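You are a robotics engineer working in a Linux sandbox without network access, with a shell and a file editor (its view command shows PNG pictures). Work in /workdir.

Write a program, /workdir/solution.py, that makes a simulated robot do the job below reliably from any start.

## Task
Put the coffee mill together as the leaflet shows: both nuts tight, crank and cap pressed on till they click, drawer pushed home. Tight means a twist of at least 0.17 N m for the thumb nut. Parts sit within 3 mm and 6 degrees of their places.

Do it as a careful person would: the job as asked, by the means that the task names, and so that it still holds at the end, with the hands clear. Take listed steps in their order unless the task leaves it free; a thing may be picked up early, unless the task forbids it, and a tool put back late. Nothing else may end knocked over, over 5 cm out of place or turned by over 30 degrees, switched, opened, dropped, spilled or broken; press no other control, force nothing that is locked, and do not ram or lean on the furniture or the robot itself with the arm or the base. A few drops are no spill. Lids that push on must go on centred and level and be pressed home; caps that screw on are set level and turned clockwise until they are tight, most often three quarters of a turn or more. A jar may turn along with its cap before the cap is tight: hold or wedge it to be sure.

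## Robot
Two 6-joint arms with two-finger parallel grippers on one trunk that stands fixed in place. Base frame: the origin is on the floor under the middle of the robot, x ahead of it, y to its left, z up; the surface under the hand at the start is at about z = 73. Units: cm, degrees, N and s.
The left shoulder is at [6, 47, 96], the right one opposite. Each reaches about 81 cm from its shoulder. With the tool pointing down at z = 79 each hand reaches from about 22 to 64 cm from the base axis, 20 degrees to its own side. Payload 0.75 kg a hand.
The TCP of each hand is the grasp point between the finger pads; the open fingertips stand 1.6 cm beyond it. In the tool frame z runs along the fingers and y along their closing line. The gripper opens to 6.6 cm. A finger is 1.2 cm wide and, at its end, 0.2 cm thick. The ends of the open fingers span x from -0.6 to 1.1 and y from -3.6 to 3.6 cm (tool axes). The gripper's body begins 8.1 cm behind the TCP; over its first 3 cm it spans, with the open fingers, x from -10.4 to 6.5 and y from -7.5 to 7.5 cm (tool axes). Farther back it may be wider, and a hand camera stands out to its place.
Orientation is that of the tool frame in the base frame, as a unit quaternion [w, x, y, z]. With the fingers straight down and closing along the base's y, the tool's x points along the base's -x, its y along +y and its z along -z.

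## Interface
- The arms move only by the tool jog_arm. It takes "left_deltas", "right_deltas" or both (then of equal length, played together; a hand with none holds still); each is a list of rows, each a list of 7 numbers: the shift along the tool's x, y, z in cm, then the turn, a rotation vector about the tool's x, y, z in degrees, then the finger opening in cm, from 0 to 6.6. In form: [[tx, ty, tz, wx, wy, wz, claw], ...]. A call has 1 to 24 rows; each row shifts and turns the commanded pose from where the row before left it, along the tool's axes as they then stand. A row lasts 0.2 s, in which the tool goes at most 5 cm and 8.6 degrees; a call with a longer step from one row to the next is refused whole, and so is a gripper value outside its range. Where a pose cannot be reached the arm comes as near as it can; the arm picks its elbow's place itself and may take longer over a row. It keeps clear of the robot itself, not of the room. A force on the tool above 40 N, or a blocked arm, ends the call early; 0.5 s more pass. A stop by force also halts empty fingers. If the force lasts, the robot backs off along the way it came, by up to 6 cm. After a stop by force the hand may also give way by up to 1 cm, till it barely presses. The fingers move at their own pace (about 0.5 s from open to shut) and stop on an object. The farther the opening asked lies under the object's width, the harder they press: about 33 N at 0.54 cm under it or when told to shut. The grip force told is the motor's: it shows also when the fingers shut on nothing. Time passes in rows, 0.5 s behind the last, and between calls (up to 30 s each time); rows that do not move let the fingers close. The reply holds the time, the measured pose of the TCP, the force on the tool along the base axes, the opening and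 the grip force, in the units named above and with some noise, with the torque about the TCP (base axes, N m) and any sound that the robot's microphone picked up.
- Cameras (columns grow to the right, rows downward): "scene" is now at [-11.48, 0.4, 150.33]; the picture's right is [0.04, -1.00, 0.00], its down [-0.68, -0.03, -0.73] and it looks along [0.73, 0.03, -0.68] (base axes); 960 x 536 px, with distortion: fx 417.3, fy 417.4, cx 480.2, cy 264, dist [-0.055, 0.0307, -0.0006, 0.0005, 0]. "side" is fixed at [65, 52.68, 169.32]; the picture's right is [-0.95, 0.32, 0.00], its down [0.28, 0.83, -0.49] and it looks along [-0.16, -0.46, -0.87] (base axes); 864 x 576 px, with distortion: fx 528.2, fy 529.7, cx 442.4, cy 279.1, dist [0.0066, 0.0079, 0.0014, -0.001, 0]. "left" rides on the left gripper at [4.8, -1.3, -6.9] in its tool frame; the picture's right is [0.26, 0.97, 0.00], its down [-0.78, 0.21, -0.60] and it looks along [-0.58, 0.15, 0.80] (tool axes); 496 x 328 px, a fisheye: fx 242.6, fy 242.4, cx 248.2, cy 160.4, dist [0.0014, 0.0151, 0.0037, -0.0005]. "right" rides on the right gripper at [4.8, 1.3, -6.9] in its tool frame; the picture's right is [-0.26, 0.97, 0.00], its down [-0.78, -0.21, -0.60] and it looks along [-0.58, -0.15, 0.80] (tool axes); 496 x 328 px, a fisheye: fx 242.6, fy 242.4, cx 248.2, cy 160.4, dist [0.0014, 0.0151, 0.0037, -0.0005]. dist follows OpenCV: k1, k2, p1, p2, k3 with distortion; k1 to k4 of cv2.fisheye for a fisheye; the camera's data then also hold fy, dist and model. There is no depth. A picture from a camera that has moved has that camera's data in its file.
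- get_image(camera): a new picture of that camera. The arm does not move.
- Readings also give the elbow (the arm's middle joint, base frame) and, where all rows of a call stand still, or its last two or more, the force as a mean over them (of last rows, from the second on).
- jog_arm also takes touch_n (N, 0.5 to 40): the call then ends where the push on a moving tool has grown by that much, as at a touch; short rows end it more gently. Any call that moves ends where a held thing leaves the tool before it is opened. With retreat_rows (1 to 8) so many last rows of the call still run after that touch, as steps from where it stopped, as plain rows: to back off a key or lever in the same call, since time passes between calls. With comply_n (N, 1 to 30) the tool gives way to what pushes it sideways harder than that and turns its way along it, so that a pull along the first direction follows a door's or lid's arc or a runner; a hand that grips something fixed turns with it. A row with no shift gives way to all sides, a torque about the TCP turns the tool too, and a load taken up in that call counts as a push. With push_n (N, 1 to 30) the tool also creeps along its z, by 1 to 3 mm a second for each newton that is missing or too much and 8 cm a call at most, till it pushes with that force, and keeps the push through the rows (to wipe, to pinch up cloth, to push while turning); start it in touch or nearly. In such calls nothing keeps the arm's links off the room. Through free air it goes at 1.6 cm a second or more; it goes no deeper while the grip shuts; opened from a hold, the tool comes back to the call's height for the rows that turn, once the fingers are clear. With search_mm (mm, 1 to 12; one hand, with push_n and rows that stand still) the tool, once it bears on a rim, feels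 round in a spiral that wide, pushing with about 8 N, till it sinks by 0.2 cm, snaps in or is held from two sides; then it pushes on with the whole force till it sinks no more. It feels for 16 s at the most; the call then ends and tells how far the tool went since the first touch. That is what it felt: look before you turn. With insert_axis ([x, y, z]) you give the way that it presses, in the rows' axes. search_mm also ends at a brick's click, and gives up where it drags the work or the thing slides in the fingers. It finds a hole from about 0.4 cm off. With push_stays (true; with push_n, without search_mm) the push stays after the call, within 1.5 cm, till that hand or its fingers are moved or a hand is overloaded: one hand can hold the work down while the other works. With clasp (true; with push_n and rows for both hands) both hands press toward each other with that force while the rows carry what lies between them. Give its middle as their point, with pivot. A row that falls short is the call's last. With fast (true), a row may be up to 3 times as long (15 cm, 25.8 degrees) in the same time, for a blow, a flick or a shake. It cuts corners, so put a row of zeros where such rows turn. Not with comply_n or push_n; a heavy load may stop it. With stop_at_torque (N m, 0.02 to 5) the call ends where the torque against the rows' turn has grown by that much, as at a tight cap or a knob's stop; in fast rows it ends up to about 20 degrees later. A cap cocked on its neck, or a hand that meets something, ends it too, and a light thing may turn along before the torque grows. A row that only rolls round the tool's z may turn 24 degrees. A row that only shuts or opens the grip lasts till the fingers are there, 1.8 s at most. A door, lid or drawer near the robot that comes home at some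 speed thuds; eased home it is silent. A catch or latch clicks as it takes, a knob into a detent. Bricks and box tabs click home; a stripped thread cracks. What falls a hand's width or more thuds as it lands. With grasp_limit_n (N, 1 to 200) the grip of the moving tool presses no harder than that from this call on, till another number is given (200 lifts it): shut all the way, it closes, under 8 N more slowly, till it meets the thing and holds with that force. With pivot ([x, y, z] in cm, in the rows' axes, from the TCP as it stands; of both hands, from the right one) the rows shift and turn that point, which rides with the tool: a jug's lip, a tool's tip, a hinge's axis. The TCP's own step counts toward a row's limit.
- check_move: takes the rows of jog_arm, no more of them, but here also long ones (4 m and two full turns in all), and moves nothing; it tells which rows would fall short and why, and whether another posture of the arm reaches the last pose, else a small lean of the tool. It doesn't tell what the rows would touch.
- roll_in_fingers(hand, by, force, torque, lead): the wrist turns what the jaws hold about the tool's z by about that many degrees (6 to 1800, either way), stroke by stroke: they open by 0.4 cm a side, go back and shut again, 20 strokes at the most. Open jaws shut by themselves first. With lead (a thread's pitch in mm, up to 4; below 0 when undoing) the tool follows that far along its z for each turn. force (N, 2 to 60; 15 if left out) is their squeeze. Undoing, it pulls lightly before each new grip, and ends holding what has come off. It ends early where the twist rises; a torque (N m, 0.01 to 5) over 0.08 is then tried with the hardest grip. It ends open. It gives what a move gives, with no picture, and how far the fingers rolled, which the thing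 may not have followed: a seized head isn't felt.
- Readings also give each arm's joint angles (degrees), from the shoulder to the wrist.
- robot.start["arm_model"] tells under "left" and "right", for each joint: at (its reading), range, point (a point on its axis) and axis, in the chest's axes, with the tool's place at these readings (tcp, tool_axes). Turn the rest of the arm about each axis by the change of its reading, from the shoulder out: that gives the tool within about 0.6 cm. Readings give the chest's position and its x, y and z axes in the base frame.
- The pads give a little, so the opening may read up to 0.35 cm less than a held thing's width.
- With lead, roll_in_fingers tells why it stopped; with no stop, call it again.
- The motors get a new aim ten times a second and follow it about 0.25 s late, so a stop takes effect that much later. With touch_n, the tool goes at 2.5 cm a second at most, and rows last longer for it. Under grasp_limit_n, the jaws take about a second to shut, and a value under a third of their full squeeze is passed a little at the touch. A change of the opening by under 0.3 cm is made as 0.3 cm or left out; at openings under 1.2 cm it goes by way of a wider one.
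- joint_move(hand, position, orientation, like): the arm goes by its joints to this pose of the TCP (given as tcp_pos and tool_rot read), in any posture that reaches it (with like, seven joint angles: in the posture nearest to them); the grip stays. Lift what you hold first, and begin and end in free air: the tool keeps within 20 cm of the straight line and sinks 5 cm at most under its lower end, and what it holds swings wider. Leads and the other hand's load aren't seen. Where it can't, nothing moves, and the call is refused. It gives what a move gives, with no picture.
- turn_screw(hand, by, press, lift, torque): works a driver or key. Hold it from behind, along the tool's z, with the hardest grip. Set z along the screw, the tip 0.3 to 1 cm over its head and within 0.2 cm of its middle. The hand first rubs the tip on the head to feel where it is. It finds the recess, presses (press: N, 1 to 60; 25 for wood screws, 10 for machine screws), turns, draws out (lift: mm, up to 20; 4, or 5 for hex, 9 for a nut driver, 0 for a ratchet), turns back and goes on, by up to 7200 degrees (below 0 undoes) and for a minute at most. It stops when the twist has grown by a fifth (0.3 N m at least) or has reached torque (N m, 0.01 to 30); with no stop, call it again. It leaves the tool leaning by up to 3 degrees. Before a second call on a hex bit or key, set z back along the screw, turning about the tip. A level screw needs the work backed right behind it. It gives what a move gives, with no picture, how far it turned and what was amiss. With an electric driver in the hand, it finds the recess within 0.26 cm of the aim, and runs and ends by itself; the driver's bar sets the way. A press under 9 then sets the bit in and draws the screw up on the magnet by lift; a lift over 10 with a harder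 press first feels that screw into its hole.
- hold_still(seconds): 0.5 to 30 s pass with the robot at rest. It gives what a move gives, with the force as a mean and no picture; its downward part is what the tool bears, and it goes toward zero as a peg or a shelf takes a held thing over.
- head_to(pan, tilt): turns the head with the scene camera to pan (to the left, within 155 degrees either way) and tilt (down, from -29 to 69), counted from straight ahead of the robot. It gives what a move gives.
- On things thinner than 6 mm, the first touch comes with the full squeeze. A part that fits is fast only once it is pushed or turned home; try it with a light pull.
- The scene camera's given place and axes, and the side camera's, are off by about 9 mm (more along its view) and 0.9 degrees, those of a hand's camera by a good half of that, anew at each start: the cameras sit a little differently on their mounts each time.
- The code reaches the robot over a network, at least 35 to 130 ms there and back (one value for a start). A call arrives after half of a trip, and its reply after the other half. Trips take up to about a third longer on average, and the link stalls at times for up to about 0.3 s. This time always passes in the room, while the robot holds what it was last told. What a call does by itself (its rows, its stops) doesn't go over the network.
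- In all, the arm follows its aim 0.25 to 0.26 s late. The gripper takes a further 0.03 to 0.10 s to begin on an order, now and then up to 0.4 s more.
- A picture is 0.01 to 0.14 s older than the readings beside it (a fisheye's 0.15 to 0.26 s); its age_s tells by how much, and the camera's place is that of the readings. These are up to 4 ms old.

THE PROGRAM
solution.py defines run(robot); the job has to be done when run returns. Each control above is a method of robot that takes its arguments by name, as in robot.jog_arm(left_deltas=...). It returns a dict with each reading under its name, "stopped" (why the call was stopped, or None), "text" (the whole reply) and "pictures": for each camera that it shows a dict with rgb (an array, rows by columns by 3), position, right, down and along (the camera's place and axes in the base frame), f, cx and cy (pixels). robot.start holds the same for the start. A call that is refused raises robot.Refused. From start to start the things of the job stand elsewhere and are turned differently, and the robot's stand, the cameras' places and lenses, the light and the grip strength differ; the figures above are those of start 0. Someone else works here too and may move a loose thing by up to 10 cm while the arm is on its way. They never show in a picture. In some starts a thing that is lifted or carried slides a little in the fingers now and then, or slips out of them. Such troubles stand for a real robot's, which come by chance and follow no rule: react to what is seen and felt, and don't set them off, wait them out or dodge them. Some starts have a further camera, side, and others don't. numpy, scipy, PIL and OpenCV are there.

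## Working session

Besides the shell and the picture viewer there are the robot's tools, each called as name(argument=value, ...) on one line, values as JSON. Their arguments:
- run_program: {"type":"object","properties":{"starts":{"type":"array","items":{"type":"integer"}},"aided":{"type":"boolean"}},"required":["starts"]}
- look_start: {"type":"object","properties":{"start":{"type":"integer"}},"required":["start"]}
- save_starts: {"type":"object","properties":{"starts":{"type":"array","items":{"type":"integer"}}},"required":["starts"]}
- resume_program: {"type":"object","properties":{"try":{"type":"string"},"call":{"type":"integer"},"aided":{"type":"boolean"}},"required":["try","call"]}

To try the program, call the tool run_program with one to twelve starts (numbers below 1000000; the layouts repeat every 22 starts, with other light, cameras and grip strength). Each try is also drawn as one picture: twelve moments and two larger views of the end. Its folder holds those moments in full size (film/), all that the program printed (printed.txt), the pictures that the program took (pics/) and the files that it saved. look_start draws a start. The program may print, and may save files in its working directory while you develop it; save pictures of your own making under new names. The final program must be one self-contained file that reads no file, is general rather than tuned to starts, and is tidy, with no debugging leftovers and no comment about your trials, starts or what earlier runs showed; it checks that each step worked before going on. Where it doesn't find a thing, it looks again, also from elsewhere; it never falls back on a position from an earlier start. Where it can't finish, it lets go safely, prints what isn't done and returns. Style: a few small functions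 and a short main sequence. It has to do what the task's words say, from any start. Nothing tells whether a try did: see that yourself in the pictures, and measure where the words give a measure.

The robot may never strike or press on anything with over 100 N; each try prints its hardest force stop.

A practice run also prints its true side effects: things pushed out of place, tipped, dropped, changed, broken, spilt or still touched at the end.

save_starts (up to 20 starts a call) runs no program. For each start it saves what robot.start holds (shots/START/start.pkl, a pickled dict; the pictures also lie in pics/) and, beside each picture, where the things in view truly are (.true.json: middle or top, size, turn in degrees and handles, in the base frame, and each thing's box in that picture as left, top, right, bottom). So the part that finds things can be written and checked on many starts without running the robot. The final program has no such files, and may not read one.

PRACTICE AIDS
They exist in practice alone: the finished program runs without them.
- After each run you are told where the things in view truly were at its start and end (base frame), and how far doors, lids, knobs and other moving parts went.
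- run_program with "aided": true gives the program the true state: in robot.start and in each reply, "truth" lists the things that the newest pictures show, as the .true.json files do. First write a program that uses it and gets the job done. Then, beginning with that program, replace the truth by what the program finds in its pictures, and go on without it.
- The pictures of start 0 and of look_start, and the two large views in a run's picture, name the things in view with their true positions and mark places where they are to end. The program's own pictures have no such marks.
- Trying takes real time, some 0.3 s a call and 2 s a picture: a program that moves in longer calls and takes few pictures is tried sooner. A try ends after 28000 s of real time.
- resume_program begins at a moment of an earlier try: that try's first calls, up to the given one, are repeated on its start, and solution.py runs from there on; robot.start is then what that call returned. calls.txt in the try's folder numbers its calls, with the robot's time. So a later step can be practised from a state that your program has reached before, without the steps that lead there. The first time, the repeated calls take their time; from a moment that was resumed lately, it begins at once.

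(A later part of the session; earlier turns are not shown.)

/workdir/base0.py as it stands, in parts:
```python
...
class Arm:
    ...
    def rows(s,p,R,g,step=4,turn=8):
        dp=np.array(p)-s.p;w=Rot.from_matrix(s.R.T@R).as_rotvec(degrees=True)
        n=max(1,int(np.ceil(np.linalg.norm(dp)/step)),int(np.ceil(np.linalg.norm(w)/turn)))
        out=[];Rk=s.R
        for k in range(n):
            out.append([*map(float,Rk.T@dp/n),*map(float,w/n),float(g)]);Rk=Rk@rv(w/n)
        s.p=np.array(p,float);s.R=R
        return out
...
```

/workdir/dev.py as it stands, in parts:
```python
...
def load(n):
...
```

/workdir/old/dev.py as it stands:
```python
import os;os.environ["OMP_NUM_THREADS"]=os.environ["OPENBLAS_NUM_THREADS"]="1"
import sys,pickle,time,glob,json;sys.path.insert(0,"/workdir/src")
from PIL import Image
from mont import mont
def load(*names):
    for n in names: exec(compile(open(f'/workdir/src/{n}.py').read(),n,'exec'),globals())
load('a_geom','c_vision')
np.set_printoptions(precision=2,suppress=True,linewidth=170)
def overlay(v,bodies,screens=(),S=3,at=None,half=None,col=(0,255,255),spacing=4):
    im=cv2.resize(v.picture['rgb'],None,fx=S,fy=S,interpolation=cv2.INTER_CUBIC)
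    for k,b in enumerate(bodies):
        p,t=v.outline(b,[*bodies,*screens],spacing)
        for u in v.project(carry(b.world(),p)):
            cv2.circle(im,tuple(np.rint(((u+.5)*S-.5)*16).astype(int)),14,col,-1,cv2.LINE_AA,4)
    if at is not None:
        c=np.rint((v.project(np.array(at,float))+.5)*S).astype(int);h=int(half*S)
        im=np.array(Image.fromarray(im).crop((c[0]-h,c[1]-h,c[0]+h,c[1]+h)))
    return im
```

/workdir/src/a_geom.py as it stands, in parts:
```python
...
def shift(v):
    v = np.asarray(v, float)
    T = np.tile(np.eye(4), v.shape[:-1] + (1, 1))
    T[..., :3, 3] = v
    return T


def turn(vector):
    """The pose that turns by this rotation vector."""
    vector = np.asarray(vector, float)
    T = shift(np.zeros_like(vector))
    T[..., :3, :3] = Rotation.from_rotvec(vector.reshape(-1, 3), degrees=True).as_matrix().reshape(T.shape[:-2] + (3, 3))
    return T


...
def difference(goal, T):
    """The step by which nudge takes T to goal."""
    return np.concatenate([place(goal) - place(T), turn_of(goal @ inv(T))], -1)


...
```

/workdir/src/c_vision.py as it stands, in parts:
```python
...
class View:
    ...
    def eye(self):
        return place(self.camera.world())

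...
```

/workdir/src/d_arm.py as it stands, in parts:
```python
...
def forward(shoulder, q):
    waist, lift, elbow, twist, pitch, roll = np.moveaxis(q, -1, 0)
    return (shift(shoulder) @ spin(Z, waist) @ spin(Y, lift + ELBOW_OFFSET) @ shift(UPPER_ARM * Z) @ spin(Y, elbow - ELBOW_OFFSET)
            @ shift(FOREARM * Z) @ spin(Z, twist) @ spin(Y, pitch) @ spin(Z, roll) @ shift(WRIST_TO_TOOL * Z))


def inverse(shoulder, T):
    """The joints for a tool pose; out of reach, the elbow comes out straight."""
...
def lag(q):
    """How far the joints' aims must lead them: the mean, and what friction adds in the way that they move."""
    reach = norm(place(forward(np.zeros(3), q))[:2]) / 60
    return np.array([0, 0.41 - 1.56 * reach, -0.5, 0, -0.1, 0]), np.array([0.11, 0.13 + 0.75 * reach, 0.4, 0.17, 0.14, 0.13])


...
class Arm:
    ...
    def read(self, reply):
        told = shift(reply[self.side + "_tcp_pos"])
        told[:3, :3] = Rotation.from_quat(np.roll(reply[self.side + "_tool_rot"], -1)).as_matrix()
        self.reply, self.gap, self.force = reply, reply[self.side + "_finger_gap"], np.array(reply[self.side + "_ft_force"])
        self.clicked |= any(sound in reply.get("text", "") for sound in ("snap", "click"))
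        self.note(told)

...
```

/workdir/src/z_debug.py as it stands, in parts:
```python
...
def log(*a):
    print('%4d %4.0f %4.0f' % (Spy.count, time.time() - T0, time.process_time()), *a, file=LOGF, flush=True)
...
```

```bash
cd /workdir && cat src/f_find.py src/y_tools.py src/z_debug.py
```

```text
# ---------------------------------------------------------------- finding the parts

PAINTS = {"": ((-0.3, 0, 0), (0.6, 0.25, 0.25)),                # mean and spread of the tones, against the board's
          "board": ((-0.03, 0, 0), (0.17, 0.04, 0.047)), "table": ((-0.06, -0.24, -0.29), (0.22, 0.06, 0.05)),
          "brass": ((-0.41, 0.1, 0.55), (0.3, 0.1, 0.2)), "iron": ((-0.8, -0.07, -0.22), (0.3, 0.08, 0.12)),
          "red": ((-0.86, 0.55, 0.2), (0.36, 0.2, 0.11)), "walnut": ((-0.73, 0.1, 0.04), (0.3, 0.08, 0.1)),
          "wood": ((-0.28, 0.04, 0.03), (0.28, 0.06, 0.08)), "steel": ((-0.23, -0.05, -0.15), (0.33, 0.1, 0.14))}
MEANS, SPREADS = np.float32(list(PAINTS.values())).transpose(1, 0, 2)
WORST = np.float32([-0.15 if paint in ("wood", "steel") else -1 for paint in PAINTS])    # these two may look like the ground
SLANTS = np.radians(np.arange(0, 180, 22.5, dtype=np.float32))
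DIRECTIONS = unit(np.array([v for v in itertools.product(range(-2, 3), repeat=3) if max(np.abs(v)) == 2]))
EDGE_POINTS, FACE_POINTS = 36, 24
SURVEY_VIEWS = [((-12, 32, 0), 40, 70, 34), ((6, 34, 0), 10, 65, 34), ((8, 10, 0), 70, 65, 32), ((-14, 8, 0), 50, 70, 34)]


def paints_of(*bodies):
    return np.array([list(PAINTS).index(solid.paint) for body in bodies for solid in body.shape.solids])


def evenly(mask, count):
    found = np.flatnonzero(mask)
    return found[((np.arange(count) + 0.5) * len(found) / count).astype(int)]


@functools.cache
def templates(kind):
    """The part as seen from each of DIRECTIONS: points on its edges, next to those and on its faces; paints; length; area."""
    rows, shape, step = [], kind.shape, kind.shape.radius / 14
    grid = np.mgrid[-14:15, -14:15].reshape(2, -1).T * step
    for direction in DIRECTIONS:
        eye = shape.middle + 25 * direction + 0.01
        points, tangents, shown = shape.edges(eye, step)
        shown[shown] = shape.hits(eye, points[shown] - eye).min(0) > 0.995
        rays = shape.middle - eye + grid @ np.linalg.svd(direction[None])[2][1:]
        hits = shape.hits(eye, rays)
        met = hits.min(0) < np.inf
        edge, face = evenly(shown, EDGE_POINTS), evenly(met, FACE_POINTS)
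        rows.append((np.r_[points[edge], points[edge] + 0.1 * tangents[edge], eye + rays[face] * hits.min(0)[face, None]],
                     paints_of(kind)[hits.argmin(0)[face]], shown.sum() * step, met.sum() * step ** 2))
    return [np.array(column) for column in zip(*rows)]


def paint_odds(colour, expected):
    """For each pixel and paint, from -1 to 1: whether that paint explains the pixel better than the expected one."""
    ground = np.isin(expected, (1, 2))
    colour = colour - (np.median((colour - MEANS[expected])[ground], 0) if ground.any() else 0)
    odds = -3 * np.log1p((((colour[:, :, None] - MEANS) / SPREADS) ** 2).sum(-1) / 3) - np.log(SPREADS).sum(1)
    rival = np.maximum(np.take_along_axis(odds, expected[..., None], 2), odds.max(2, keepdims=True) - 3)
    return np.maximum(np.tanh((odds - rival) / 2), WORST)


def edge_odds(colour):
    """For each pixel and slant, from 0 to 1: how clearly an edge runs there."""
    across, down = [cv2.Sobel(colour, -1, *order, scale=0.125) for order in ((1, 0), (0, 1))]
    a, b, c = (across ** 2).sum(-1), (across * down).sum(-1), (down ** 2).sum(-1)
    clarity = (a + c) / (0.5 * (a + c + cv2.dilate(a + c, np.ones((3, 3)))) + 0.035 ** 2)
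    return clarity[..., None] * (0.5 + 0.5 * np.cos(2 * SLANTS - np.arctan2(-2 * b, c - a)[..., None])) ** 5


class Clues:
    """The edges and paints in a view that the known bodies do not explain."""

    def __init__(self, view, known):
        grid, colour = np.stack(np.meshgrid(*[np.arange(0.5, n, 2) for n in view.size]), -1), tones(view.rgb)
        self.view, self.rays, self.depth = view, view.rays(grid), 999.0 * view.covers(grid)
        expected = np.zeros(self.depth.shape, int)
        for body in known:
            for paint, depth in zip(paints_of(body), self.depths(body)):
                self.depth, expected = np.minimum(depth, self.depth), np.where(depth < self.depth, paint, expected)
        fresh = np.float32(expected > 0)
        for body in [body for body in known if body.shape is not SURROUNDS and paints_of(body).any()]:
            column, row = ((view.project(carry(body.world(), view.outline(body, 2)[0])) + 0.5) // 2).astype(int).T
            fresh[row, column] = 0
        fresh = cv2.erode(fresh, np.ones((3, 3)))[..., None]
        paints = paint_odds(cv2.resize(colour, grid.shape[1::-1], interpolation=cv2.INTER_AREA), expected)
        self.paints = np.float16(paints * (0.3 + 0.7 * fresh))
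        fresh = cv2.resize(fresh, colour.shape[1::-1])[..., None]
        edges = edge_odds(colour) * fresh
        self.edges = {blur: np.float16(cv2.dilate(edges, np.ones((blur, blur))) - 0.3 * fresh) for blur in (3, 5)}

    def depths(self, body):
        T = body.world()
        return body.shape.hits(carry(inv(T), self.view.eye()), self.rays @ T[:3, :3]).reshape(-1, *self.depth.shape)

    def explain(self, body):
        """Takes what shows this body out of account."""
        covered = np.uint8(self.depths(body).min(0) < self.depth + 1)
        self.depth[cv2.dilate(covered, np.ones((3, 3))) > 0] = 0

    def cells(self, points):
        """The pixels of points, their rows and columns, and whether they show."""
        pixels = self.view.project(points)
        column, row = np.moveaxis(np.clip(pixels + 0.5, 0, self.view.size - 1).astype(int), -1, 0)
        return pixels, row, column, norm(points - self.view.eye(), axis=-1) < self.depth[row // 2, column // 2] + 0.7

    def weigh(self, kind, poses, blur=3):
        """For each pose of a part: how much speaks for it here, and how much could."""
        middles, found = carry(poses, kind.shape.middle[None])[:, 0], np.zeros((2, len(poses)))
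        live = self.view.covers(self.view.project(middles), -10)
        poses, rays = poses[live], self.view.eye() - middles[live]
        which = ((rays[:, None] @ poses[:, :3, :3])[:, 0] @ DIRECTIONS.T).argmax(1)
        points, paints, length, area = [column[which] for column in templates(kind)]
        pixels, row, column, shown = self.cells(carry(poses, points))
        edge, ahead, face = slice(EDGE_POINTS), slice(EDGE_POINTS, 2 * EDGE_POINTS), slice(2 * EDGE_POINTS, None)
        slant = np.rint(bearing(pixels[:, ahead] - pixels[:, edge]) / 22.5).astype(int) % 8
        edges = self.edges[blur][row[:, edge], column[:, edge], slant] * shown[:, edge]
        faces = self.paints[row[:, face] // 2, column[:, face] // 2, paints] * shown[:, face]
        found[:, live] = (length * edges.mean(1) + area * faces.mean(1),
                          0.7 * length * shown[:, edge].mean(1) + area * shown[:, face].mean(1))
        return found


def merit(clues, kind, poses, blur=3):
    batches = np.array_split(poses, len(poses) // 1000 + 1)
    score, most = np.hstack([sum(clue.weigh(kind, batch, blur) for clue in clues) for batch in batches])
    return score / (most + 1) ** 0.5


def likeness(clues, part):
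    """The share of the possible evidence that the clues give for the part; below 0 where they speak against it."""
    score, most = sum(clue.weigh(part.kind, part.world()[None])[:, 0] for clue in clues)
    return score / (most + 5)


def ground(points):
    """The height of the table, the board or the box under points of the board's frame."""
    x, y = points[..., 0], points[..., 1]
    on_board = (x > BOARD_X[0]) & (x < BOARD_X[1]) & (y > BOARD_Y[0]) & (y < BOARD_Y[1])
    return np.where(np.maximum(np.abs(x), np.abs(y)) < 5.5, BOX_TOP, np.where(on_board, BOARD_TOP, TABLE))


def settle(bench, kind, guesses):
    """Poses for rows of x, y, yaw, rest and two leans: the part lies on what is under it, or leans on the board's rim."""
    x, y, yaw, rest, lean, heel = guesses.T
    beyond = np.array([x - BOARD_X[1], y - BOARD_Y[1], BOARD_X[0] - x, BOARD_Y[0] - y])
    rim = np.array([Y, -X, -Y, X])[beyond.argmax(0)]
    leaning = (lean > 0) & (beyond.max(0) > -2) & (beyond.max(0) < kind.shape.radius)
    poses = turn(leaning[:, None] * (lean[:, None] * rim + heel[:, None] * np.cross(Z, rim)))
    poses = shift(np.c_[x, y, 0 * x]) @ poses @ spin(Z, yaw) @ np.array(kind.rests)[rest.astype(int)] @ shift(-kind.shape.middle)
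    skin = carry(np.float32(poses), np.float32(kind.skin))
    return bench.board.pose @ shift(np.outer((ground(skin) - skin[..., 2]).max(1), Z)) @ poses


def suspects(bench, kind, clues):
    """Places in the board's frame, drawn by how much the views show there that may be a part of this kind."""
    spots = np.mgrid[-30:20:0.6, -50:50:0.6, 0.7:1].reshape(3, -1).T
    spots[:, 2] += ground(spots)
    votes, count = 0, 0.5
    for clue in clues:
        _, row, column, shown = clue.cells(carry(bench.board.pose, spots))
        votes += shown * (clue.edges[5][row, column].max(1) + 0.5 * clue.paints[row // 2, column // 2][:, paints_of(kind)].max(1))
        count += shown
    weights = np.maximum(votes / count - 0.15, 1e-4)
    return bench.random.choice(spots[:, :2], int(1500 * kind.shape.radius), p=weights / weights.sum())


def recognise(bench, kind, clues, spots):
    """The likeliest poses of a part of this kind with its middle near one of the spots, the best first."""
    draw, count = bench.random, len(spots)
    guesses = np.c_[spots, draw.uniform(0, 360, count), draw.integers(len(kind.rests), size=count),
                    draw.uniform(-45, 45, count) / max(1, kind.shape.radius / 3), draw.normal(0, 5, count)]
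    guesses = guesses[np.argsort(-merit(clues, kind, settle(bench, kind, guesses), 5))]
    guesses = guesses[np.sort(np.unique(guesses[:, :4] // [3, 3, 60, 1], axis=0, return_index=True)[1])]
    for blur, keep, step in ((5, 60, 0.5), (5, 36, 0.35), (5, 24, 0.3), (3, 18, 0.2), (3, 14, 0.15), (3, 12, 0.1)):
        changes = draw.normal(0, step, (30, 6)) * [1, 1, 50 / kind.shape.radius, 0, 20, 20] * np.sign(np.arange(30))[:, None]
        trials = guesses[:keep, None] + changes
        merits = merit(clues, kind, settle(bench, kind, trials.reshape(-1, 6)), blur).reshape(len(trials), -1)
        guesses = trials[np.arange(len(trials)), merits.argmax(1)][np.argsort(-merits.max(1))]
    return settle(bench, kind, guesses)


def gather(bench, views, unknown):
    """The clues in these views, in which the unknown parts hide nothing."""
    for view in views:
        view.screens = [body for body in view.screens if body not in unknown]
    return [Clues(view, view.screens + bench.furniture) for view in views]


def place_parts(bench, clues, parts):
    """Gives each part the pose that the clues speak for most; the surest part first takes its clues from the others."""
    def search(part):
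        poses = np.r_[recognise(bench, part.kind, clues, suspects(bench, part.kind, clues))[:1], part.pose[None]]
        merits = merit(clues, part.kind, poses)
        part.pose = poses[merits.argmax()]
        return merits.max()

    offers = {part: search(part) for part in parts}
    while offers:
        part = max(offers, key=offers.get)
        if merit(clues, part.kind, part.pose[None])[0] < offers[part] - 0.3:
            offers[part] = search(part)
            continue
        del offers[part]
        for clue in clues:
            clue.explain(part)


def survey(bench):
    """Looks the whole bench over, with the head and with both hands, and finds all loose parts."""
    views = []
    with bench.keeping_high():
        for arm in bench.arms:
            bench.park(bench.other(arm))
            arm.grip(WIDE_OPEN)
            for point, azimuth, elevation, distance in SURVEY_VIEWS:
                views += bench.look_from_side(arm, point, azimuth + bench.random.uniform(-15, 15), elevation, distance)
        views.append(overview(bench))
    for view in views[:-1]:
        fit([(view, bench.mill), (view, bench.board)], (4, 3, 2))
    place_parts(bench, gather(bench, views, bench.loose()), bench.loose())


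def overview(bench):
    """The head's view of the bench, with both hands out of the way."""
    for arm in bench.arms:
        bench.park(arm)
    view = scene_view(bench)
    register(view, view.camera, [bench.mill, bench.board], 20)
    return view


def examine(bench, part):
    """Looks closely at the part from two sides and sees just how it lies. Returns whether it is there."""
    arm = min(bench.arms, key=lambda arm: norm(arm.shoulder - part.centre()))
    arm.grip(WIDE_OPEN)
    toward, views = bearing(part.centre() - arm.shoulder) + bench.random.uniform(-10, 10), []
    for aside, elevation in ((-40, 55), (40, 50)):
        views += bench.look(arm, part.centre(), toward + aside, elevation, 11 + part.shape.radius)
    return len(views) > 0 and identify(bench, part, views)


def identify(bench, part, views):
    """Fits the part's likeliest poses near its last one to the views and keeps the best. Returns whether that is good."""
    clues, kind, results = gather(bench, views, [part]), part.kind, []
    spots = carry(inv(bench.board.pose), part.centre())[:2] + bench.random.normal(0, 0.6, (int(600 * kind.shape.radius), 2))
    for pose in [*recognise(bench, kind, clues, spots), part.pose]:
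        if pose is part.pose or all(norm(turn_of(pose @ kind.turns @ inv(other)), axis=1).min() > 12 for _, other in results):
            trial = Part(kind, pose).loosen((0.5, 8))
            results.append((fit([(view, trial) for view in views], (7, 5, 4, 3, 2, 2)) + likeness(clues, trial), trial.pose))
    part.pose, part.views = max(results, key=lambda result: result[0])[1], views
    fair = 0.38 if WORST[paints_of(kind)].max() > -1 else 0.5
    return fit([(view, part.loosen((0.3, 4))) for view in views], (3, 2, 2)) > fair and likeness(clues, part) > fair - 0.23


def locate(bench, part):
    """Finds out just how the part lies; looks the bench over anew where anything is not where it was."""
    for attempt in range(4):
        clues = gather(bench, [overview(bench)], bench.loose())
        if attempt or any(likeness(clues, other) < -0.1 for other in bench.loose()):
            survey(bench)
        if examine(bench, part):
            return
    raise Trouble(f"the {part.kind.name} was not found")


KINDS = {k.name: k for k, _ in STEPS}
def overlay(v,bodies,S=3,at=None,half=None,col=(0,255,255),spacing=4):
    from PIL import Image
    im=cv2.resize(v.picture['rgb'],None,fx=S,fy=S,interpolation=cv2.INTER_CUBIC)
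    for k,b in enumerate(bodies):
        p,t=v.outline(b,spacing)
        for u in v.project(carry(b.world(),p)):
            cv2.circle(im,tuple(np.rint(((u+.5)*S-.5)*16).astype(int)),12,col,-1,cv2.LINE_AA,4)
    if at is not None:
        c=np.rint((v.project(np.array(at,float))+.5)*S).astype(int);h=int(half*S)
        im=np.array(Image.fromarray(im).crop((c[0]-h,c[1]-h,c[0]+h,c[1]+h)))
    return im
def true_mill(truth):
    t=[t for t in truth if t['name']=='mill box'][0];return shift([t['centre'][0],t['centre'][1],74.5])@spin(Z,t['yaw']+90)
def true_poses(t,F):
    """candidate poses of a truth entry, the most likely first"""
    k=KINDS[t['name']];mid=shift(-k.shape.middle);c=shift(t['centre']);yaw=t['yaw']+(180 if k is DRAWER else 0)*0
    if t['tilt'] in (0,180): Ts=[c@spin(Z,yaw+a)@spin(X,t['tilt'])@mid for a in ((0,180) if k is DRAWER else (0,))];return Ts
    if k is CRANK and t['tilt']>60: Ts=[c@spin(Z,yaw)@spin(Y,a)@spin(X,s*t['tilt'])@mid for s in(1,-1) for a in range(-15,16,3)]
    elif t['tilt']>80: Ts=[c@spin(Z,yaw+a)@spin(X,t['tilt'])@mid for a in range(0,360,15)]
    else: Ts=[c@spin(Z,a)@spin(X,t['tilt'])@spin(Z,yaw+b-a)@mid for a in range(0,360,10) for b in ((0,180) if k is DRAWER else (0,))]
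    G=[Body(BOARD,F),Body(Shape(SURROUNDS.solids[0]),F)];pts=np.r_[k.shape.corners,k.shape.edges(99*Z+X,.3)[0]]
    def pen(T):
        d=np.array([distances(carry(T,pts),[g]).min() for g in G]);return abs(d.min())+(.3*abs(d.max()) if t['tilt']<80 else 0)
    return sorted(Ts,key=pen)


import os, pickle, time, traceback
from PIL import Image
np.set_printoptions(precision=2, suppress=True, linewidth=200)
LOGF = open('log.txt', 'w')
T0 = time.time()
def log(*a):
    print('%4d %4.0f %4.0f' % (Spy.count, time.time() - T0, time.process_time()), *a, file=LOGF, flush=True)
class Spy:
    count = 0; truth = {}; pic = 0; rows = []; F = None
    def __init__(s, robot):
        s.robot, s.start, s.Refused = robot, robot.start, robot.Refused
        s.see(robot.start)
    def see(s, d):
        if d.get('truth'):
            Spy.last = d['truth']
            for name in {t['name'] for t in d['truth']}:
                ts = [t for t in d['truth'] if t['name'] == name]
                if name == 'thumb nut' and len(ts) == 1 and len(Spy.truth.get(name, [])) == 2: ts.append(max(Spy.truth[name], key=lambda t: norm(np.subtract(t['centre'], ts[0]['centre']))))
                Spy.truth[name] = ts
            if Spy.F is None and 'mill box' in Spy.truth: Spy.F = true_mill(Spy.truth['mill box'])
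    def __getattr__(s, name):
        f = getattr(s.robot, name)
        def call(**k):
            if time.time() - T0 > 5400: raise SystemError('out of time')
            d = f(**k); Spy.count += 1; s.see(d)
            if name == 'jog_arm':
                side = 'left' if 'left_deltas' in k else 'right'; rows = k[side + '_deltas']
                Spy.rows.append((side, rows, {a: b for a, b in k.items() if 'deltas' not in a}, {a: b for a, b in d.items() if a.startswith(side) or a in ('stopped', 'time_s')}))
                odd = [l for l in d['text'].split('\n') if l and not l.startswith(('left', 'right', 'chest', 'head', 'time_s', 'stops so far'))]
                opts = {a: b for a, b in k.items() if 'deltas' not in a}
                log('   jog', side[0], len(rows), 'claw', round(rows[-1][6], 2), opts or '', 'pos', d[side + '_tcp_pos'], 'F', d[side + '_ft_force'], 'M', d[side + '_torque'], 'gap', d[side + '_finger_gap'], d[side + '_finger_force'], '!!' + str(odd) if odd else '')
            elif name == 'get_image': Spy.pic += 1
            return d
        return call
def traced(f, show=lambda *a, **k: ''):
    def g(*a, **k):
        log('>', f.__name__, show(*a, **k))
        try: return f(*a, **k)
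        except Trouble as e: log('TROUBLE in', f.__name__, e); raise
    g.__name__ = f.__name__
    return g
def shot(tag, views, bodies, at, half=90):
    ims = [overlay(v, bodies, S=3, at=at, half=half) for v in views]
    if ims: Image.fromarray(np.concatenate(ims, 1)).save('o_%04d_%s.jpg' % (Spy.count, tag), quality=85)
def pose_text(T): return '%s tilt %.1f@%.0f yaw %.1f' % (place(T), angle_between(axis_z(T), Z), bearing(axis_z(T)), bearing(T[:, 0]))
def true_near(bench, part):
    if Spy.F is None: return ''
    M = true_mill(Spy.truth['mill box']); est = carry(inv(bench.mill.world()), part.centre())
    t = min(Spy.truth.get(part.kind.name, [dict(centre=[0, 0, 0], tilt=0, yaw=0)]), key=lambda t: norm(carry(inv(M), np.array(t['centre'])) - est)); c = carry(inv(M), np.array(t['centre']))
    return 'true %s tilt %s yaw %s err %s' % (c.round(1), t['tilt'], t['yaw'], est - c)
_track = track
def track(bench, views, *bodies):
    _track(bench, views, *bodies); bench.views = views
    if not bodies and bench.seated() and bench.seated()[-1].kind in (CRANK, CAP) and len(views) == 1:
        p = bench.seated()[-1]; log('  top', difference(p.pose, p.goal), 'sup %.2f' % p.support, true_near(bench, p)); shot('top', views, [bench.mill] + bench.seated(), place(p.world()))
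    if not bodies and bench.seated() and bench.seated()[-1].kind is NUT and len(views) == 1:
        nut = bench.seated()[-1]; log('  nut z %.2f sup %.2f' % (nut.pose[2, 3] - nut.goal[2, 3] + THREAD, nut.support), true_near(bench, nut), 'mill', difference(bench.mill.pose, np.eye(4))[[0, 1, 5]])
        if Spy.pic % 3 == 0: shot('nut', views, [bench.mill] + bench.seated(), nut.centre())
_measure = measure
def measure(bench, arm, seat, gate=0):
    r = _measure(bench, arm, seat, gate); p = arm.load
    log('  measure', p.kind.name, 'off', difference(arm.hand.anchor @ p.pose, r[0]), 'sup %.2f box %.2f' % (p.support, bench.mill.support), 'lean', *[turn_of(s.pose @ inv(s.seat))[:2] for s in bench.seated()[:1]], 'mill', difference(bench.mill.pose, np.eye(4))[[0, 1, 5]], true_near(bench, p))
    shot('measure', bench.views, [bench.mill, p] + bench.seated(), place(p.world()))
    return r
_sits = sits
def sits(bench, p, views):
    r = _sits(bench, p, views); log('  sits', p.kind.name, r, difference(inv(bench.mill.world()) @ p.pose, p.goal), 'sup %.2f' % p.support, p.points, true_near(bench, p)); shot('sits', views, [bench.mill, p], p.centre()); return r
_study = study_load
def study_load(bench, arm):
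    v = _study(bench, arm); p = arm.load
    log('  study', p.kind.name, 'sup %.2f' % p.support, 'moved', difference(p.pose, p.anchor), 'gap', arm.gap)
    if Spy.fresh or norm(difference(p.pose, p.anchor)[:3]) > .3: shot('study', [v], [p], p.centre(), 110)
    Spy.fresh = False; return v
Spy.fresh = True
_identify = identify
def identify(bench, p, views):
    r = _identify(bench, p, views); log('  identify', p.kind.name, r, 'sup %.2f' % p.support, pose_text(p.pose), true_near(bench, p)); shot('locate', views, [p], p.centre(), 70); Spy.fresh = True; return r
_place = place_parts
def place_parts(bench, clues, parts):
    _place(bench, clues, parts)
    for p in parts: log('  found', p.kind.name, carry(inv(bench.board.pose), p.centre()), true_near(bench, p))
_ease = Arm.ease
def ease(self, goal, *a, **k):
    tip = a[0] if a else np.eye(4); c = Spy.count; e = place(goal) - place(self.hand.anchor @ tip); ok = _ease(self, goal, *a, **k); log('  eased', ok, Spy.count - c, e, 'left', difference(goal, self.hand.anchor @ tip)); return ok
Arm.ease = ease
_follow = Arm.follow
def follow(self, path, *a, **k):
    r = _follow(self, path, *a, **k); log('   followed', self.side, 'q', self.q.round(0), 'miss', path[-1] - self.q, place(self.pose_at(path[-1])) - self.position()); return r
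Arm.follow = follow
pick = traced(pick, lambda b, arm, part, g, hand: '%s %s tilt %.0f az %.0f %s depth %.2f' % (arm.side, part.kind.name, angle_between(axis_z(hand), -Z), bearing(axis_z(hand)), '^' if hand[2, 0] > 0 else 'v', part.kind.depths[g]))
_gap = drawer_gap
def drawer_gap(bench, p):
    try: r = _gap(bench, p)
    finally: shot('gap', bench.views, [bench.mill, p], carry(p.world(), np.array([0, -9, 2.])))
    log('  gap %.2f sup %.2f' % (r, p.support), p.points, len(bench.views), true_near(bench, p)); return r
_press = Arm.press
def press(self, *a):
    c = Spy.count; _press(self, *a); log('  pressed', self.clicked, Spy.count - c, self.side, 'tilt %.0f az %.0f' % (angle_between(axis_z(self.hand.anchor), -Z), bearing(axis_z(self.hand.anchor))), Spy.rows[-2][3][self.side + '_ft_force'])
Arm.press = press
set_down, insert, let_go, hold_down, survey, recover, fetch, locate, get_ready = map(traced, (set_down, insert, let_go, hold_down, survey, recover, fetch, locate, get_ready)); FINISH = {k: traced(f) for k, f in FINISH.items()}; pass_gate = traced(pass_gate, lambda b, a, s, g: g)

def checkpoint(b, step):
    pack = dict(mill=b.mill.pose, board=b.board.pose, parts=[(p.pose, p.seat) for p in b.parts], random=b.random, arms=[{k: getattr(a, k) for k in ('bias', 'tool', 'doubt', 'claw', 'sent', 'given_mount', 'mount', 'told', 'gap', 'force')} for a in b.arms])
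    pickle.dump(dict(bench=pack, step=step, count=Spy.count, F=Spy.F, truth=Spy.truth, key=Spy.key), open('ck_%s.pkl' % step, 'wb'))
    log('CHECKPOINT', step, 'call', Spy.count)
def restore(robot, path):
    D = pickle.load(open(path, 'rb')); s = D['bench']; Spy.count, Spy.F = D['count'], D['F']; Spy.truth = {**D['truth'], **Spy.truth}; Spy.key = D['key']
    robot.start = dict(robot.start, pictures={k: dict(position=np.zeros(3), right=X, down=Y, along=Z) for k in ('left', 'right')})
    if 'left_tcp_pos' not in robot.start: robot.start = dict(robot.hold_still(seconds=0.5), pictures=robot.start['pictures'])
    b = Bench(robot); b.mill.pose = s['mill']; b.board.pose = s['board']; b.random = s['random']
    for a, d in zip(b.arms, s['arms']): a.__dict__.update(d); a.read(robot.start)
    for p, (p.pose, p.seat) in zip(b.parts, s['parts']):
        if p.seat is not None: p.parent = b.mill
    return b, D['step']

def run(robot):
    robot = Spy(robot); step = -1
    try:
        if RESUME and robot.start.get('time_s', 1) > 0: bench, first = restore(robot, RESUME)
        else:
            bench, first, Spy.key = Bench(robot), 0, 0
            persist(bench, get_ready)
            for arm in bench.arms: log('bias', arm.bias, difference(arm.tool, TOOL))
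            persist(bench, survey)
        jobs = [(f, p) for p in bench.parts for f in [build_in] + ([FINISH[p.kind]] if p.kind in FINISH else [])]; skip = list(SKIP)
        for step, (f, p) in list(enumerate(jobs))[first:LAST]:
            checkpoint(bench, step)
            try:
                if step not in skip: persist(bench, f, p)
            except SystemError: raise
            except Exception:
                log(traceback.format_exc()); print('FAILED step', step, traceback.format_exc()[-80:]); recover(bench)
                if f is build_in: skip += list(range(step, 13 if step < 13 else 15))
        checkpoint(bench, LAST); recover(bench); print('done')
    except Exception:
        log(traceback.format_exc()); print('step', step, traceback.format_exc()[-100:])
    pickle.dump((Spy.rows, {k: v for k, v in robot.start.items() if k != 'pictures'}), open('rows.pkl', 'wb'))
```

```bash
cd /workdir && ls runs | tail -30 | tr '\n' ' '; echo; ls runs/037_start0 | grep -v '^o_' | head -30; cat runs/037_start0/printed.txt | head -40; grep -l "roll_in_fingers" runs/*/calls.txt | tr '\n' ' '; echo; grep -il crack runs/*/log.txt | head; cat t_tw.py
```

```text
035_start15 035_start16 035_start17 035_start18 035_start19 035_start20 035_start21 036_start0 036_start1 036_start10 036_start2 036_start3 036_start4 036_start5 036_start6 036_start7 036_start8 036_start9 037_start0 037_start11 037_start12 037_start13 037_start14 037_start15 037_start16 037_start17 037_start18 037_start19 037_start20 037_start21 
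calls.txt
ck_0.pkl
ck_1.pkl
ck_10.pkl
ck_11.pkl
ck_12.pkl
ck_13.pkl
ck_14.pkl
ck_15.pkl
ck_2.pkl
ck_3.pkl
ck_4.pkl
ck_5.pkl
ck_6.pkl
ck_7.pkl
ck_8.pkl
ck_9.pkl
film
film.png
log.txt
pics
printed.txt
rows.pkl
solution.py
Setback: the thumb nut did not come tight.
Setback: the thumb nut did not come tight.
Setback: the thumb nut did not come tight.
Setback: the thumb nut did not come tight.
Setback: the thumb nut did not come tight.
FAILED step 4 b nut did not come tight")
<run_path>.Trouble: the thumb nut did not come tight

Setback: the mill crank is not where it was.
done

import re,sys,numpy as np
def series(run):
    out=[];cur=None
    for l in open(f'runs/{run}/log.txt'):
        w=l.split()
        if 'CHECKPOINT' in l: ck=w[4];cur=None
        if '> screw_down' in l: cur=dict(ck=ck,call=w[0],tw=[],nut=[],side=None,hold=None,end='ok');out.append(cur)
        if cur is None: continue
        if '> recover' in l: cur=None;continue
        if 'TROUBLE' in l: cur['end']=l.split('screw_down')[-1].strip()[:60]
        m=re.search(r'jog (\w) (\d+) claw ([\d.]+) (\{.*\})? pos (\[.*?\]) F (\[.*?\]) M (\[.*?\]) gap ([\d.]+) ([\d.]+)',l)
        if m and m[4] and 'push_n' in m[4]: cur['hold']=(m[1],eval(m[6]))
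        elif m and cur['hold'] and m[1]!=cur['hold'][0] and m[3]=='0.0': cur['tw'].append((eval(m[7])[2],float(m[8]),float(m[9]),int(m[2])));cur['side']=m[1]
        m=re.search(r'nut z +([-\d.]+).*true \[(.*?)\] tilt (\d+) yaw ([-\d.]+).*mill \[(.*?)\]',l)
        if m: cur['nut'].append((float(m[1]),m[2].split()[2],float(m[4]),m[5].split()))
    return out
if __name__=='__main__':
  for r in sys.argv[1:]:
    seen=set()
    for c in series(r):
        if c['ck'] in seen: print('   again',c['call'],c['end'][:50],len(c['tw']),c['nut'][-1:] );continue
        seen.add(c['ck']);t=np.array(c['tw'])
        print(r,'ck',c['ck'],c['side'],'rows',int(np.median(t[:,3])),'grip %.0f'%np.median(t[:,2]),'hold',c['hold'][1],c['end'])
        print('   M',' '.join('%d'%round(100*x) for x in t[:,0]))
        print('   nut',' '.join('%.2f/%d'%(n[0],n[2]) for n in c['nut']),'mill',c['nut'][0][3],c['nut'][-1][3])
```

```bash
cd /workdir && python3 t_tw.py 037_start0 037_start11 037_start18 2>&1 | cut -c1-420 | head -60
```

```text
037_start0 ck 4 l rows 22 grip 33 hold [-2.1, -1.8, 16.3] the thumb nut did not come tight
   M 24 16 20 23 17 19 22 19 17 20 20 20 21 17 20 20 21 36 27 38 38 41 38 23 32 34 33 26 32
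   nut 0.63/-41 0.47/40 0.29/114 0.11/-165 0.05/-105 0.04/-107 mill ['-0.02', '0.03', '1.06'] ['-0.01', '0.22', '0.91']
   again 522 the thumb nut did not come tight 29 [(0.05, '8.8', -110.0, ['0.07', '0.29', '0.63'])]
   again 611 the thumb nut did not come tight 29 [(0.05, '8.8', -113.0, ['0.1', '0.32', '0.11'])]
   again 703 the thumb nut did not come tight 29 [(0.05, '8.8', -116.0, ['0.13', '0.35', '-0.59'])]
   again 793 the thumb nut did not come tight 29 [(0.05, '8.8', -118.0, ['0.23', '0.31', '-1.7'])]
037_start0 ck 6 r rows 8 grip 33 hold [-7.8, 5.7, 19.9] ok
   M 12 13 13 9 12 13 15 10 14 6 10 13 15 11 16 10 11 19 13 11 12 11 14 12 12 12 11 9 11 14 12 14 15 13 11 9 12 9 12 9 8 10 11 14 13 21 12 13 10 15 19 13 12 11 13 9 8 14 14 11 11 7 5 7 7 11 11 11 9 17 34 39 35
   nut 0.72/-92 0.65/108 0.62/-46 0.58/164 0.56/9 0.50/-150 0.47/49 0.41/-105 0.36/103 0.31/-51 0.28/151 0.23/-11 0.19/-166 0.14/43 0.08/-108 mill ['0.22', '0.15', '-2.52'] ['0.22', '-0.5', '-6.13']
037_start11 ck 4 l rows 19 grip 33 hold [-5.2, -2.5, 18.5] the thumb nut did not come tight
   M 13 21 21 19 23 18 17 21 19 21 19 19 16 23 20 22 21 23 20 18 35 26 30 34 32 33 36 30 30 39 34 39 44 36 41
   nut 0.68/-129 0.51/62 0.38/-97 0.23/90 0.11/-70 0.07/-165 0.07/-169 mill ['-0.04', '0.07', '0.87'] ['-0.03', '0.14', '-0.99']
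   again 488 the thumb nut did not come tight 35 [(0.07, '8.8', 173.0, ['-0.35', '0.72', '-4.22'])]
   again 597 the thumb nut did not come tight 33 [(0.07, '8.8', 164.0, ['-0.63', '1.31', '-6.82'])]
   again 708 the thumb nut did not come tight 33 [(0.07, '8.8', 159.0, ['-0.53', '2.09', '-7.6'])]
   again 829 the thumb nut did not come tight 30 [(0.02, '8.8', 148.0, ['-0.59', '2.7', '-7.72'])]
037_start11 ck 6 r rows 9 grip 33 hold [-12.6, 9.5, 18.3] ok
   M 18 16 19 17 19 22 28 17 21 20 19 19 22 25 19 23 22 24 19 22 20 25 24 20 27 23 25 26 22 25 24 28 22 26 25 25 25 25 28 22 29 24 26 21 27 40 38 44 49 38 46
   nut 0.69/-149 0.62/-26 0.55/98 0.49/-140 0.42/-16 0.36/103 0.26/-136 0.22/-12 0.15/111 0.09/-127 0.07/-179 mill ['-0.7', '2.59', '-9.28'] ['0.01', '2.', '-6.72']
037_start18 ck 4 l rows 23 grip 33 hold [-4.9, -3.4, 16.3] ok
   M 18 21 17 14 18 11 14 20 14 12 17 17 17 15 19 18 21 40 39 38
   nut 0.68/-85 0.52/-10 0.33/71 0.15/152 mill ['-0.08', '0.05', '-0.03'] ['-0.09', '0.13', '-0.19']
037_start18 ck 6 r rows 8 grip 33 hold [-0.1, 0.7, 17.5] the thumb nut did not come tight
   M 14 17 16 15 12 11 17 14 18 13 15 14 15 15 17 15 13 17 16 19 15 16 12 14 17 16 14 12 12 17 11 16 16 17 15 16 12 14 18 10 15 18 17 14 17 12 14 12 19 15 12 17 18 13 11 17 15 18 14 13 15 14 21 16 17 13 14 14 21 37 20 17 24 21 23 19 22 27 24 22 32 23 26 20 27 30 28 31 28 26 22 27 29 30 26 28 30 30 28 34 32 34 33 30 38 34 33 27 29 35 34 31 36
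   nut 0.73/-12 0.65/-167 0.61/35 0.56/-128 0.52/77 0.48/-74 0.44/130 0.39/-29 0.35/171 0.28/17 0.29/-139 0.21/63 0.16/-95 0.11/110 0.07/-37 0.12/-45 0.09/-46 0.07/-47 0.07/-48 0.06/-49 0.07/-50 0.07/-51 0.08/-52 mill ['-0.07', '0.1', '-0.85'] ['0.42', '-0.71', '0.39']
   again 826 the thumb nut did not come tight 113 [(0.06, '8.8', -67.0, ['0.86', '-1.55', '1.24'])]
   again 1102 the thumb nut did not come tight 113 [(0.07, '8.8', -71.0, ['1.08', '-2.42', '1.68'])]
   again 1379 the thumb nut did not come tight 113 [(0.07, '8.8', -76.0, ['1.24', '-3.44', '-0.67'])]
   again 1660 the thumb nut did not come tight 113 [(0.08, '8.8', -73.0, ['1.94', '-4.19', '3.18'])]
```

```bash
cd /workdir && cat dev.py ed.py t_plan.py | head -120; cat t_mock.py | head -80
```

```text
import os;os.environ["OMP_NUM_THREADS"]=os.environ["OPENBLAS_NUM_THREADS"]="1"
import sys,pickle,time,glob,json
from PIL import Image
from mont import mont
for _f in sorted(glob.glob('/workdir/src/[a-g]_*.py')): exec(compile(open(_f).read(),_f,'exec'),globals())
np.set_printoptions(precision=2,suppress=True,linewidth=170)
exec(open('/workdir/src/y_tools.py').read(),globals())
class Fake:
    def __init__(s,n): s.start=pickle.load(open(f'/workdir/shots/{n}/start.pkl','rb'))
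def truth_of(n):
    seen={}
    for f in sorted(glob.glob(f'/workdir/shots/{n}/pics/*.true.json')):
        for t in json.load(open(f))['things']: seen[(t['name'],tuple(t['centre']))]=t
    return list(seen.values())
def load(n):
    D=pickle.load(open(f'/workdir/data/{n}.pkl','rb'));b=Bench(Fake(n));b.board.pose=D['bench']['board'];V=[]
    for a,d in zip(b.arms,D['bench']['arms']): a.__dict__.update(d)
    for r in D['views']:
        p=dict(r['picture']);p['rgb']=cv2.imdecode(np.frombuffer(p['rgb'],np.uint8),1)
        if r['side']:
            arm=b.arms[r['side']=='right'];o=b.other(arm);arm.gap,o.gap=r['told'][1],r['told'][3];arm.note(r['told'][0]);o.note(r['told'][2])
            v=View(p,Body(None,arm.mount,parent=arm.hand),b.things()+arm.fingers+o.fingers+[Body(PALM,o.hand.pose)])
        else:
            v=View(p,Body(None,r['camera'],(0.9,0.9)),b.things());register(v,v.camera,b.things(),20);v.camera.loosen(None)
        v.r=r;v.tag=r['tag'];V.append(v)
    b.D=b.board.pose@inv(D['F']);b.F=D['F'];b.truth=D['truth']
    return b,V
import re
def pictures_of(run):
    calls=[l.split() for l in open(f'/workdir/runs/{run}/calls.txt')];nos=[int(c[0]) for c in calls if c[-1]=='get_image']
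    fs=sorted([f for f in glob.glob(f'/workdir/runs/{run}/pics/*.png') if not os.path.basename(f).startswith('000')],key=lambda f:int(os.path.basename(f).split('_')[0]))
    return dict(zip(nos[len(nos)-len(fs):],fs))
def read_picture(f):
    p=json.load(open(f[:-3]+'json'));p['rgb']=np.array(Image.open(f).convert('RGB'));return p
def bench_at(run,k):
    D=pickle.load(open(f'/workdir/runs/{run}/ck_{k}.pkl','rb'));s=D['bench'];b=Bench(Fake(0));b.mill.pose=s['mill'];b.board.pose=s['board']
    for a,d in zip(b.arms,s['arms']): a.__dict__.update(d);a.note(a.told)
    for p,(p.pose,p.seat) in zip(b.parts,s['parts']):
        if p.seat is not None:p.parent=b.mill
    b.truth=D['truth'];return b
def views_at(b,files,gaps):
    ps=[(b.arms['right' in os.path.basename(f)],read_picture(f)) for f in files]
    for (a,p),g in zip(ps,gaps): a.gap=g;a.note(camera_pose(p)@inv(a.given_mount))
    return [View(p,Body(None,a.mount,parent=a.hand),b.things()+a.fingers+b.other(a).fingers+[Body(PALM,b.other(a).hand.pose)]) for a,p in ps]
def numbers(s): return np.array(s.split(),float)
def sub(f,a,b,n=1):
    f='/workdir/src/'+f;s=open(f).read();assert s.count(a)>=1,(f,a);open(f,'w').write(s.replace(a,b) if n==0 else s.replace(a,b,n))
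def cut(f,a,z,b):
    "replaces from a up to (not including) z"
    f='/workdir/src/'+f;s=open(f).read();i=s.index(a);j=s.index(z,i+1) if z else len(s);open(f,'w').write(s[:i]+b+s[j:])
from dev import *
def one(n):
    B=Bench(Fake(n));tr=truth_of(n);F=B.board.pose=true_mill(tr);G=pickle.load(open(f'data/gt{n}.pkl','rb'))
    left=[t for t in tr if t['name'] in KINDS]
    for p in B.parts:
        t=[t for t in left if t['name']==p.kind.name]
        if t: p.pose=true_poses(t[0],F)[0];left.remove(t[0])
        else: p.pose=shift([0,0,-99])
    out=[];t0=time.time()
    for p in B.parts:
        kind=p.kind
        if p.pose[2,3]<0: out.append(kind.name+' missing');p.pose,p.parent,p.seat=p.goal,B.mill,p.goal;continue
        seat=F@p.goal;s=kind.name.split()[1][:4]+':'
        for k in range(5):
            try:arm,g,hand,to=B.plan(p,seat)
            except Trouble as e:s+='FAIL';break
            c1=B.grasp_costs(arm,p,p.pose,np.outer([0,1.2,4],Z))[0][g];c2,h2=B.grasp_costs(arm,p,to,seating_shifts(kind) if to is seat else np.outer([0,4],Z))
            s+='%s%.0f%s%.0f(%.1f,%.1f)'%(arm.side[0].upper(),angle_between(axis_z(hand),-Z),'^' if hand[2,0]>0 else 'v',angle_between(axis_z(h2[g]),-Z),c1,c2[g]);p.pose=to
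            if to is seat:break
        p.pose,p.parent,p.seat=p.goal,B.mill,p.goal;out.append(s)
    return '%d %.0fs '%(n,time.time()-t0)+' '.join(out)
if __name__=='__main__':
    from multiprocessing import Pool
    with Pool(2) as P:
        for r in P.imap(one,[int(a) for a in sys.argv[1:]] or range(22)): print(r,flush=True)
"""kinematic dry run: no pictures, no contact"""
import dev
from dev import *
class Mock(Fake):
    Refused=KeyError
    def __init__(s,n):
        super().__init__(n);s.state=dict(s.start);s.calls=0
    def attach(s,b): s.b=b;s.sent={a.side:a.sent for a in b.arms}
    def jog_arm(s,**k):
        side='left' if 'left_deltas' in k else 'right';arm=s.b.arms[side=='right'];T=s.sent[side];s.calls+=1
        for r in k[side+'_deltas']:
            assert norm(r[:3])<=5 and norm(r[3:6])<=8.6 and 0<=r[6]<=6.6
            T=T@shift(r[:3])@turn(r[3:6])
        q=inverse(arm.shoulder,T);sag,play=lag(q);q=np.clip(arm.q,q-sag-play,q-sag+play);P=forward(arm.shoulder,q)
        s.sent[side]=P if 'push_n' in k else T
        s.state.update({side+'_tcp_pos':place(P).tolist(),side+'_tool_rot':np.roll(Rotation.from_matrix(P[:3,:3]).as_quat(),1).tolist(),side+'_finger_gap':r[6] or s.width,'stopped':None,'text':'snap' if s.pressing else '',side+'_torque':[0,0,s.calls*.02]})
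        return dict(s.state)
def fake_fit(sightings,*a):
    for v,b in sightings:b.support=.8
    return .8
def fake_best(sightings,body,poses,r):
    if body.kind is DRAWER and len(poses)>10: body.pose=poses[R.out];R.out=0
    return fake_fit(sightings)
dev.fit,dev.best_fit=fake_fit,fake_best;dev.recentre=lambda v,b,r:b.pose;dev.locate=lambda b,p:loc(b,p)
def loc(b,p):
    if p.tried and norm(to_go(b,p))>3:
        r=min(p.kind.rests,key=lambda r:abs(r[2,2]-p.pose[2,2])+abs(r[2,1]-p.pose[2,1]));T=spin(Z,bearing(p.pose[:,0]))@r
        p.pose=resting(p.kind,T,np.r_[p.centre()[:2],place(b.board.pose)[2]+TABLE])
    if p.kind is CRANK:print('  crank at',p.centre(),axis_z(p.pose),bearing(p.pose[:,0]))
Bench.snap=lambda s,a:None
_pick=dev.pick
def pk(b,a,p,g,h): R.width=p.kind.widths[g];print(' pick',p.kind.name,a.side);_pick(b,a,p,g,h)
dev.pick=pk
_press=Arm.press
def pr(s,*a): R.pressing=1;_press(s,*a);R.pressing=0
Arm.press=pr
_tr=dev.track
def tr(b,v,*a):
    _tr(b,v,*a)
    for p in b.seated():
        if p.kind is NUT and not a:p.pose=shift(-THREAD*Z)@p.goal
dev.track=tr
for n in map(int,sys.argv[1:]):
    R=Mock(n);R.pressing=0;R.out=10;R.width=0;b=Bench(R);R.attach(b);b.board.pose=pickle.load(open(f'data/{n}.pkl','rb'))['bench']['board'];G=pickle.load(open(f'data/gt{n}.pkl','rb'))
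    for p in b.parts:
        g=[g for g in G if g['name']==p.kind.name and g['idx'][0]==0][0];G=[h for h in G if h is not g];p.pose=g['pose']
    for p in b.parts:
        t=time.time();persist(b,build_in,p)
        if p.kind in FINISH:persist(b,FINISH[p.kind],p)
        print(n,p.kind.name,R.calls,'%.0fs'%(time.time()-t))
    recover(b)
    for p in (b.parts[7],b.parts[9],b.parts[1]):
        p.parent=p.seat=None;p.pose=b.mill.world()@p.goal@shift([0,0,0]);p.pose=resting(p.kind,np.eye(4),carry(b.board.pose,np.array([-8,-20,0.])));arm,g,h,_=b.plan(p,b.mill.world()@p.goal);dev.pick(b,arm,p,g,h);t=time.time();recover(b);print('recovered',place(p.pose),time.time()-t)
```

```bash
cd /workdir && cat > t_k.py <<'E'
from dev import *
import pickle,glob
S=load();globals().update({k:v for k,v in vars(S).items() if not k.startswith('__')}) if not isinstance(S,dict) and S is not None else (globals().update(S) if S else None)
A=[];B=[]
for run in glob.glob('runs/037_start*'):
    try: rows,start=pickle.load(open(run+'/rows.pkl','rb'))
    except Exception: continue
    last={}
    for side,r,opts,d in rows:
        sh=np.array([6,47 if side=='left' else -47,96.])
        T=shift(d[side+'_tcp_pos']);T[:3,:3]=Rotation.from_quat(np.roll(d[side+'_tool_rot'],-1)).as_matrix()
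        q=inverse(sh,T);J=difference(forward(sh,q+np.eye(6)*.01),forward(sh,q))/.01   # per degree: cm, deg
        tau=(J[:,:3]/100*57.3)@d[side+'_ft_force']+J[:,3:]@d[side+'_torque']
        if side in last and len(r)==1 and not opts and not d['stopped']:
            q0,tau0=last[side];s0=forward(sh,q0+lag(q0)[0]);s1=s0@shift(r[0][:3])@turn(r[0][3:6])
            dl=inverse(sh,s1)-inverse(sh,s0)-(q-q0)
            A.append(dl);B.append(tau-tau0)
        last[side]=(q,tau)
A=np.array(A);B=np.array(B);print(A.shape)
for j in range(6):
    k=(A[:,j]@B[:,j])/(A[:,j]@A[:,j]);print(j,'K Nm/deg %.3f'%k,'corr %.2f'%np.corrcoef(A[:,j],B[:,j])[0,1],'sd',A[:,j].std().round(2),(B[:,j]-k*A[:,j]).std().round(3))
E
python3 t_k.py
```

```text
Traceback (most recent call last):
  File "/workdir/t_k.py", line 3, in <module>
    S=load();globals().update({k:v for k,v in vars(S).items() if not k.startswith('__')}) if not isinstance(S,dict) and S is not None else (globals().update(S) if S else None)
TypeError: load() missing 1 required positional argument: 'n'
```

```bash
cd /workdir && sed -i '3d' t_k.py && python3 t_k.py; python3 - <<'E'
import re,glob,numpy as np
s=[]
for f in glob.glob('/workdir/runs/03[67]_start*/log.txt'):
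    v=[float(m) for m in re.findall(r'measure .* box ([\d.]+)',open(f).read())]
    if v: print(f.split('/')[-2],len(v),np.percentile(v,[0,5,50]).round(2),end=' | ')
E
```

```text
(5946, 6)
0 K Nm/deg -1.433 corr -0.18 sd 0.14 1.07
1 K Nm/deg -0.645 corr -0.21 sd 0.33 1.043
2 K Nm/deg -0.429 corr -0.11 sd 0.49 1.666
3 K Nm/deg -0.115 corr -0.17 sd 0.32 0.219
4 K Nm/deg -0.722 corr -0.18 sd 0.33 1.34
5 K Nm/deg -0.036 corr -0.21 sd 0.38 0.064
036_start8 21 [0.55 0.55 0.61] | 037_start14 31 [0.17 0.18 0.64] | 036_start9 47 [0.47 0.48 0.59] | 036_start3 26 [0.56 0.59 0.66] | 037_start16 52 [0.44 0.45 0.65] | 037_start19 59 [0.22 0.45 0.58] | 037_start0 63 [0.46 0.48 0.61] | 036_start6 93 [0.38 0.41 0.48] | 037_start11 62 [0.42 0.46 0.59] | 036_start10 21 [0.55 0.55 0.6 ] | 037_start17 68 [0.09 0.1  0.15] | 036_start4 55 [0.53 0.55 0.63] | 037_start21 83 [0.07 0.08 0.16] | 036_start7 71 [0.36 0.4  0.54] | 037_start20 104 [0.09 0.12 0.16] | 037_start18 62 [0.4  0.47 0.62] | 037_start12 31 [0.5  0.5  0.58] | 036_start1 102 [0.43 0.45 0.54] | 037_start15 122 [0.45 0.49 0.64] | 036_start5 63 [0.49 0.5  0.63] | 037_start13 32 [0.46 0.5  0.56] | 036_start2 73 [0.31 0.49 0.65] | 
```

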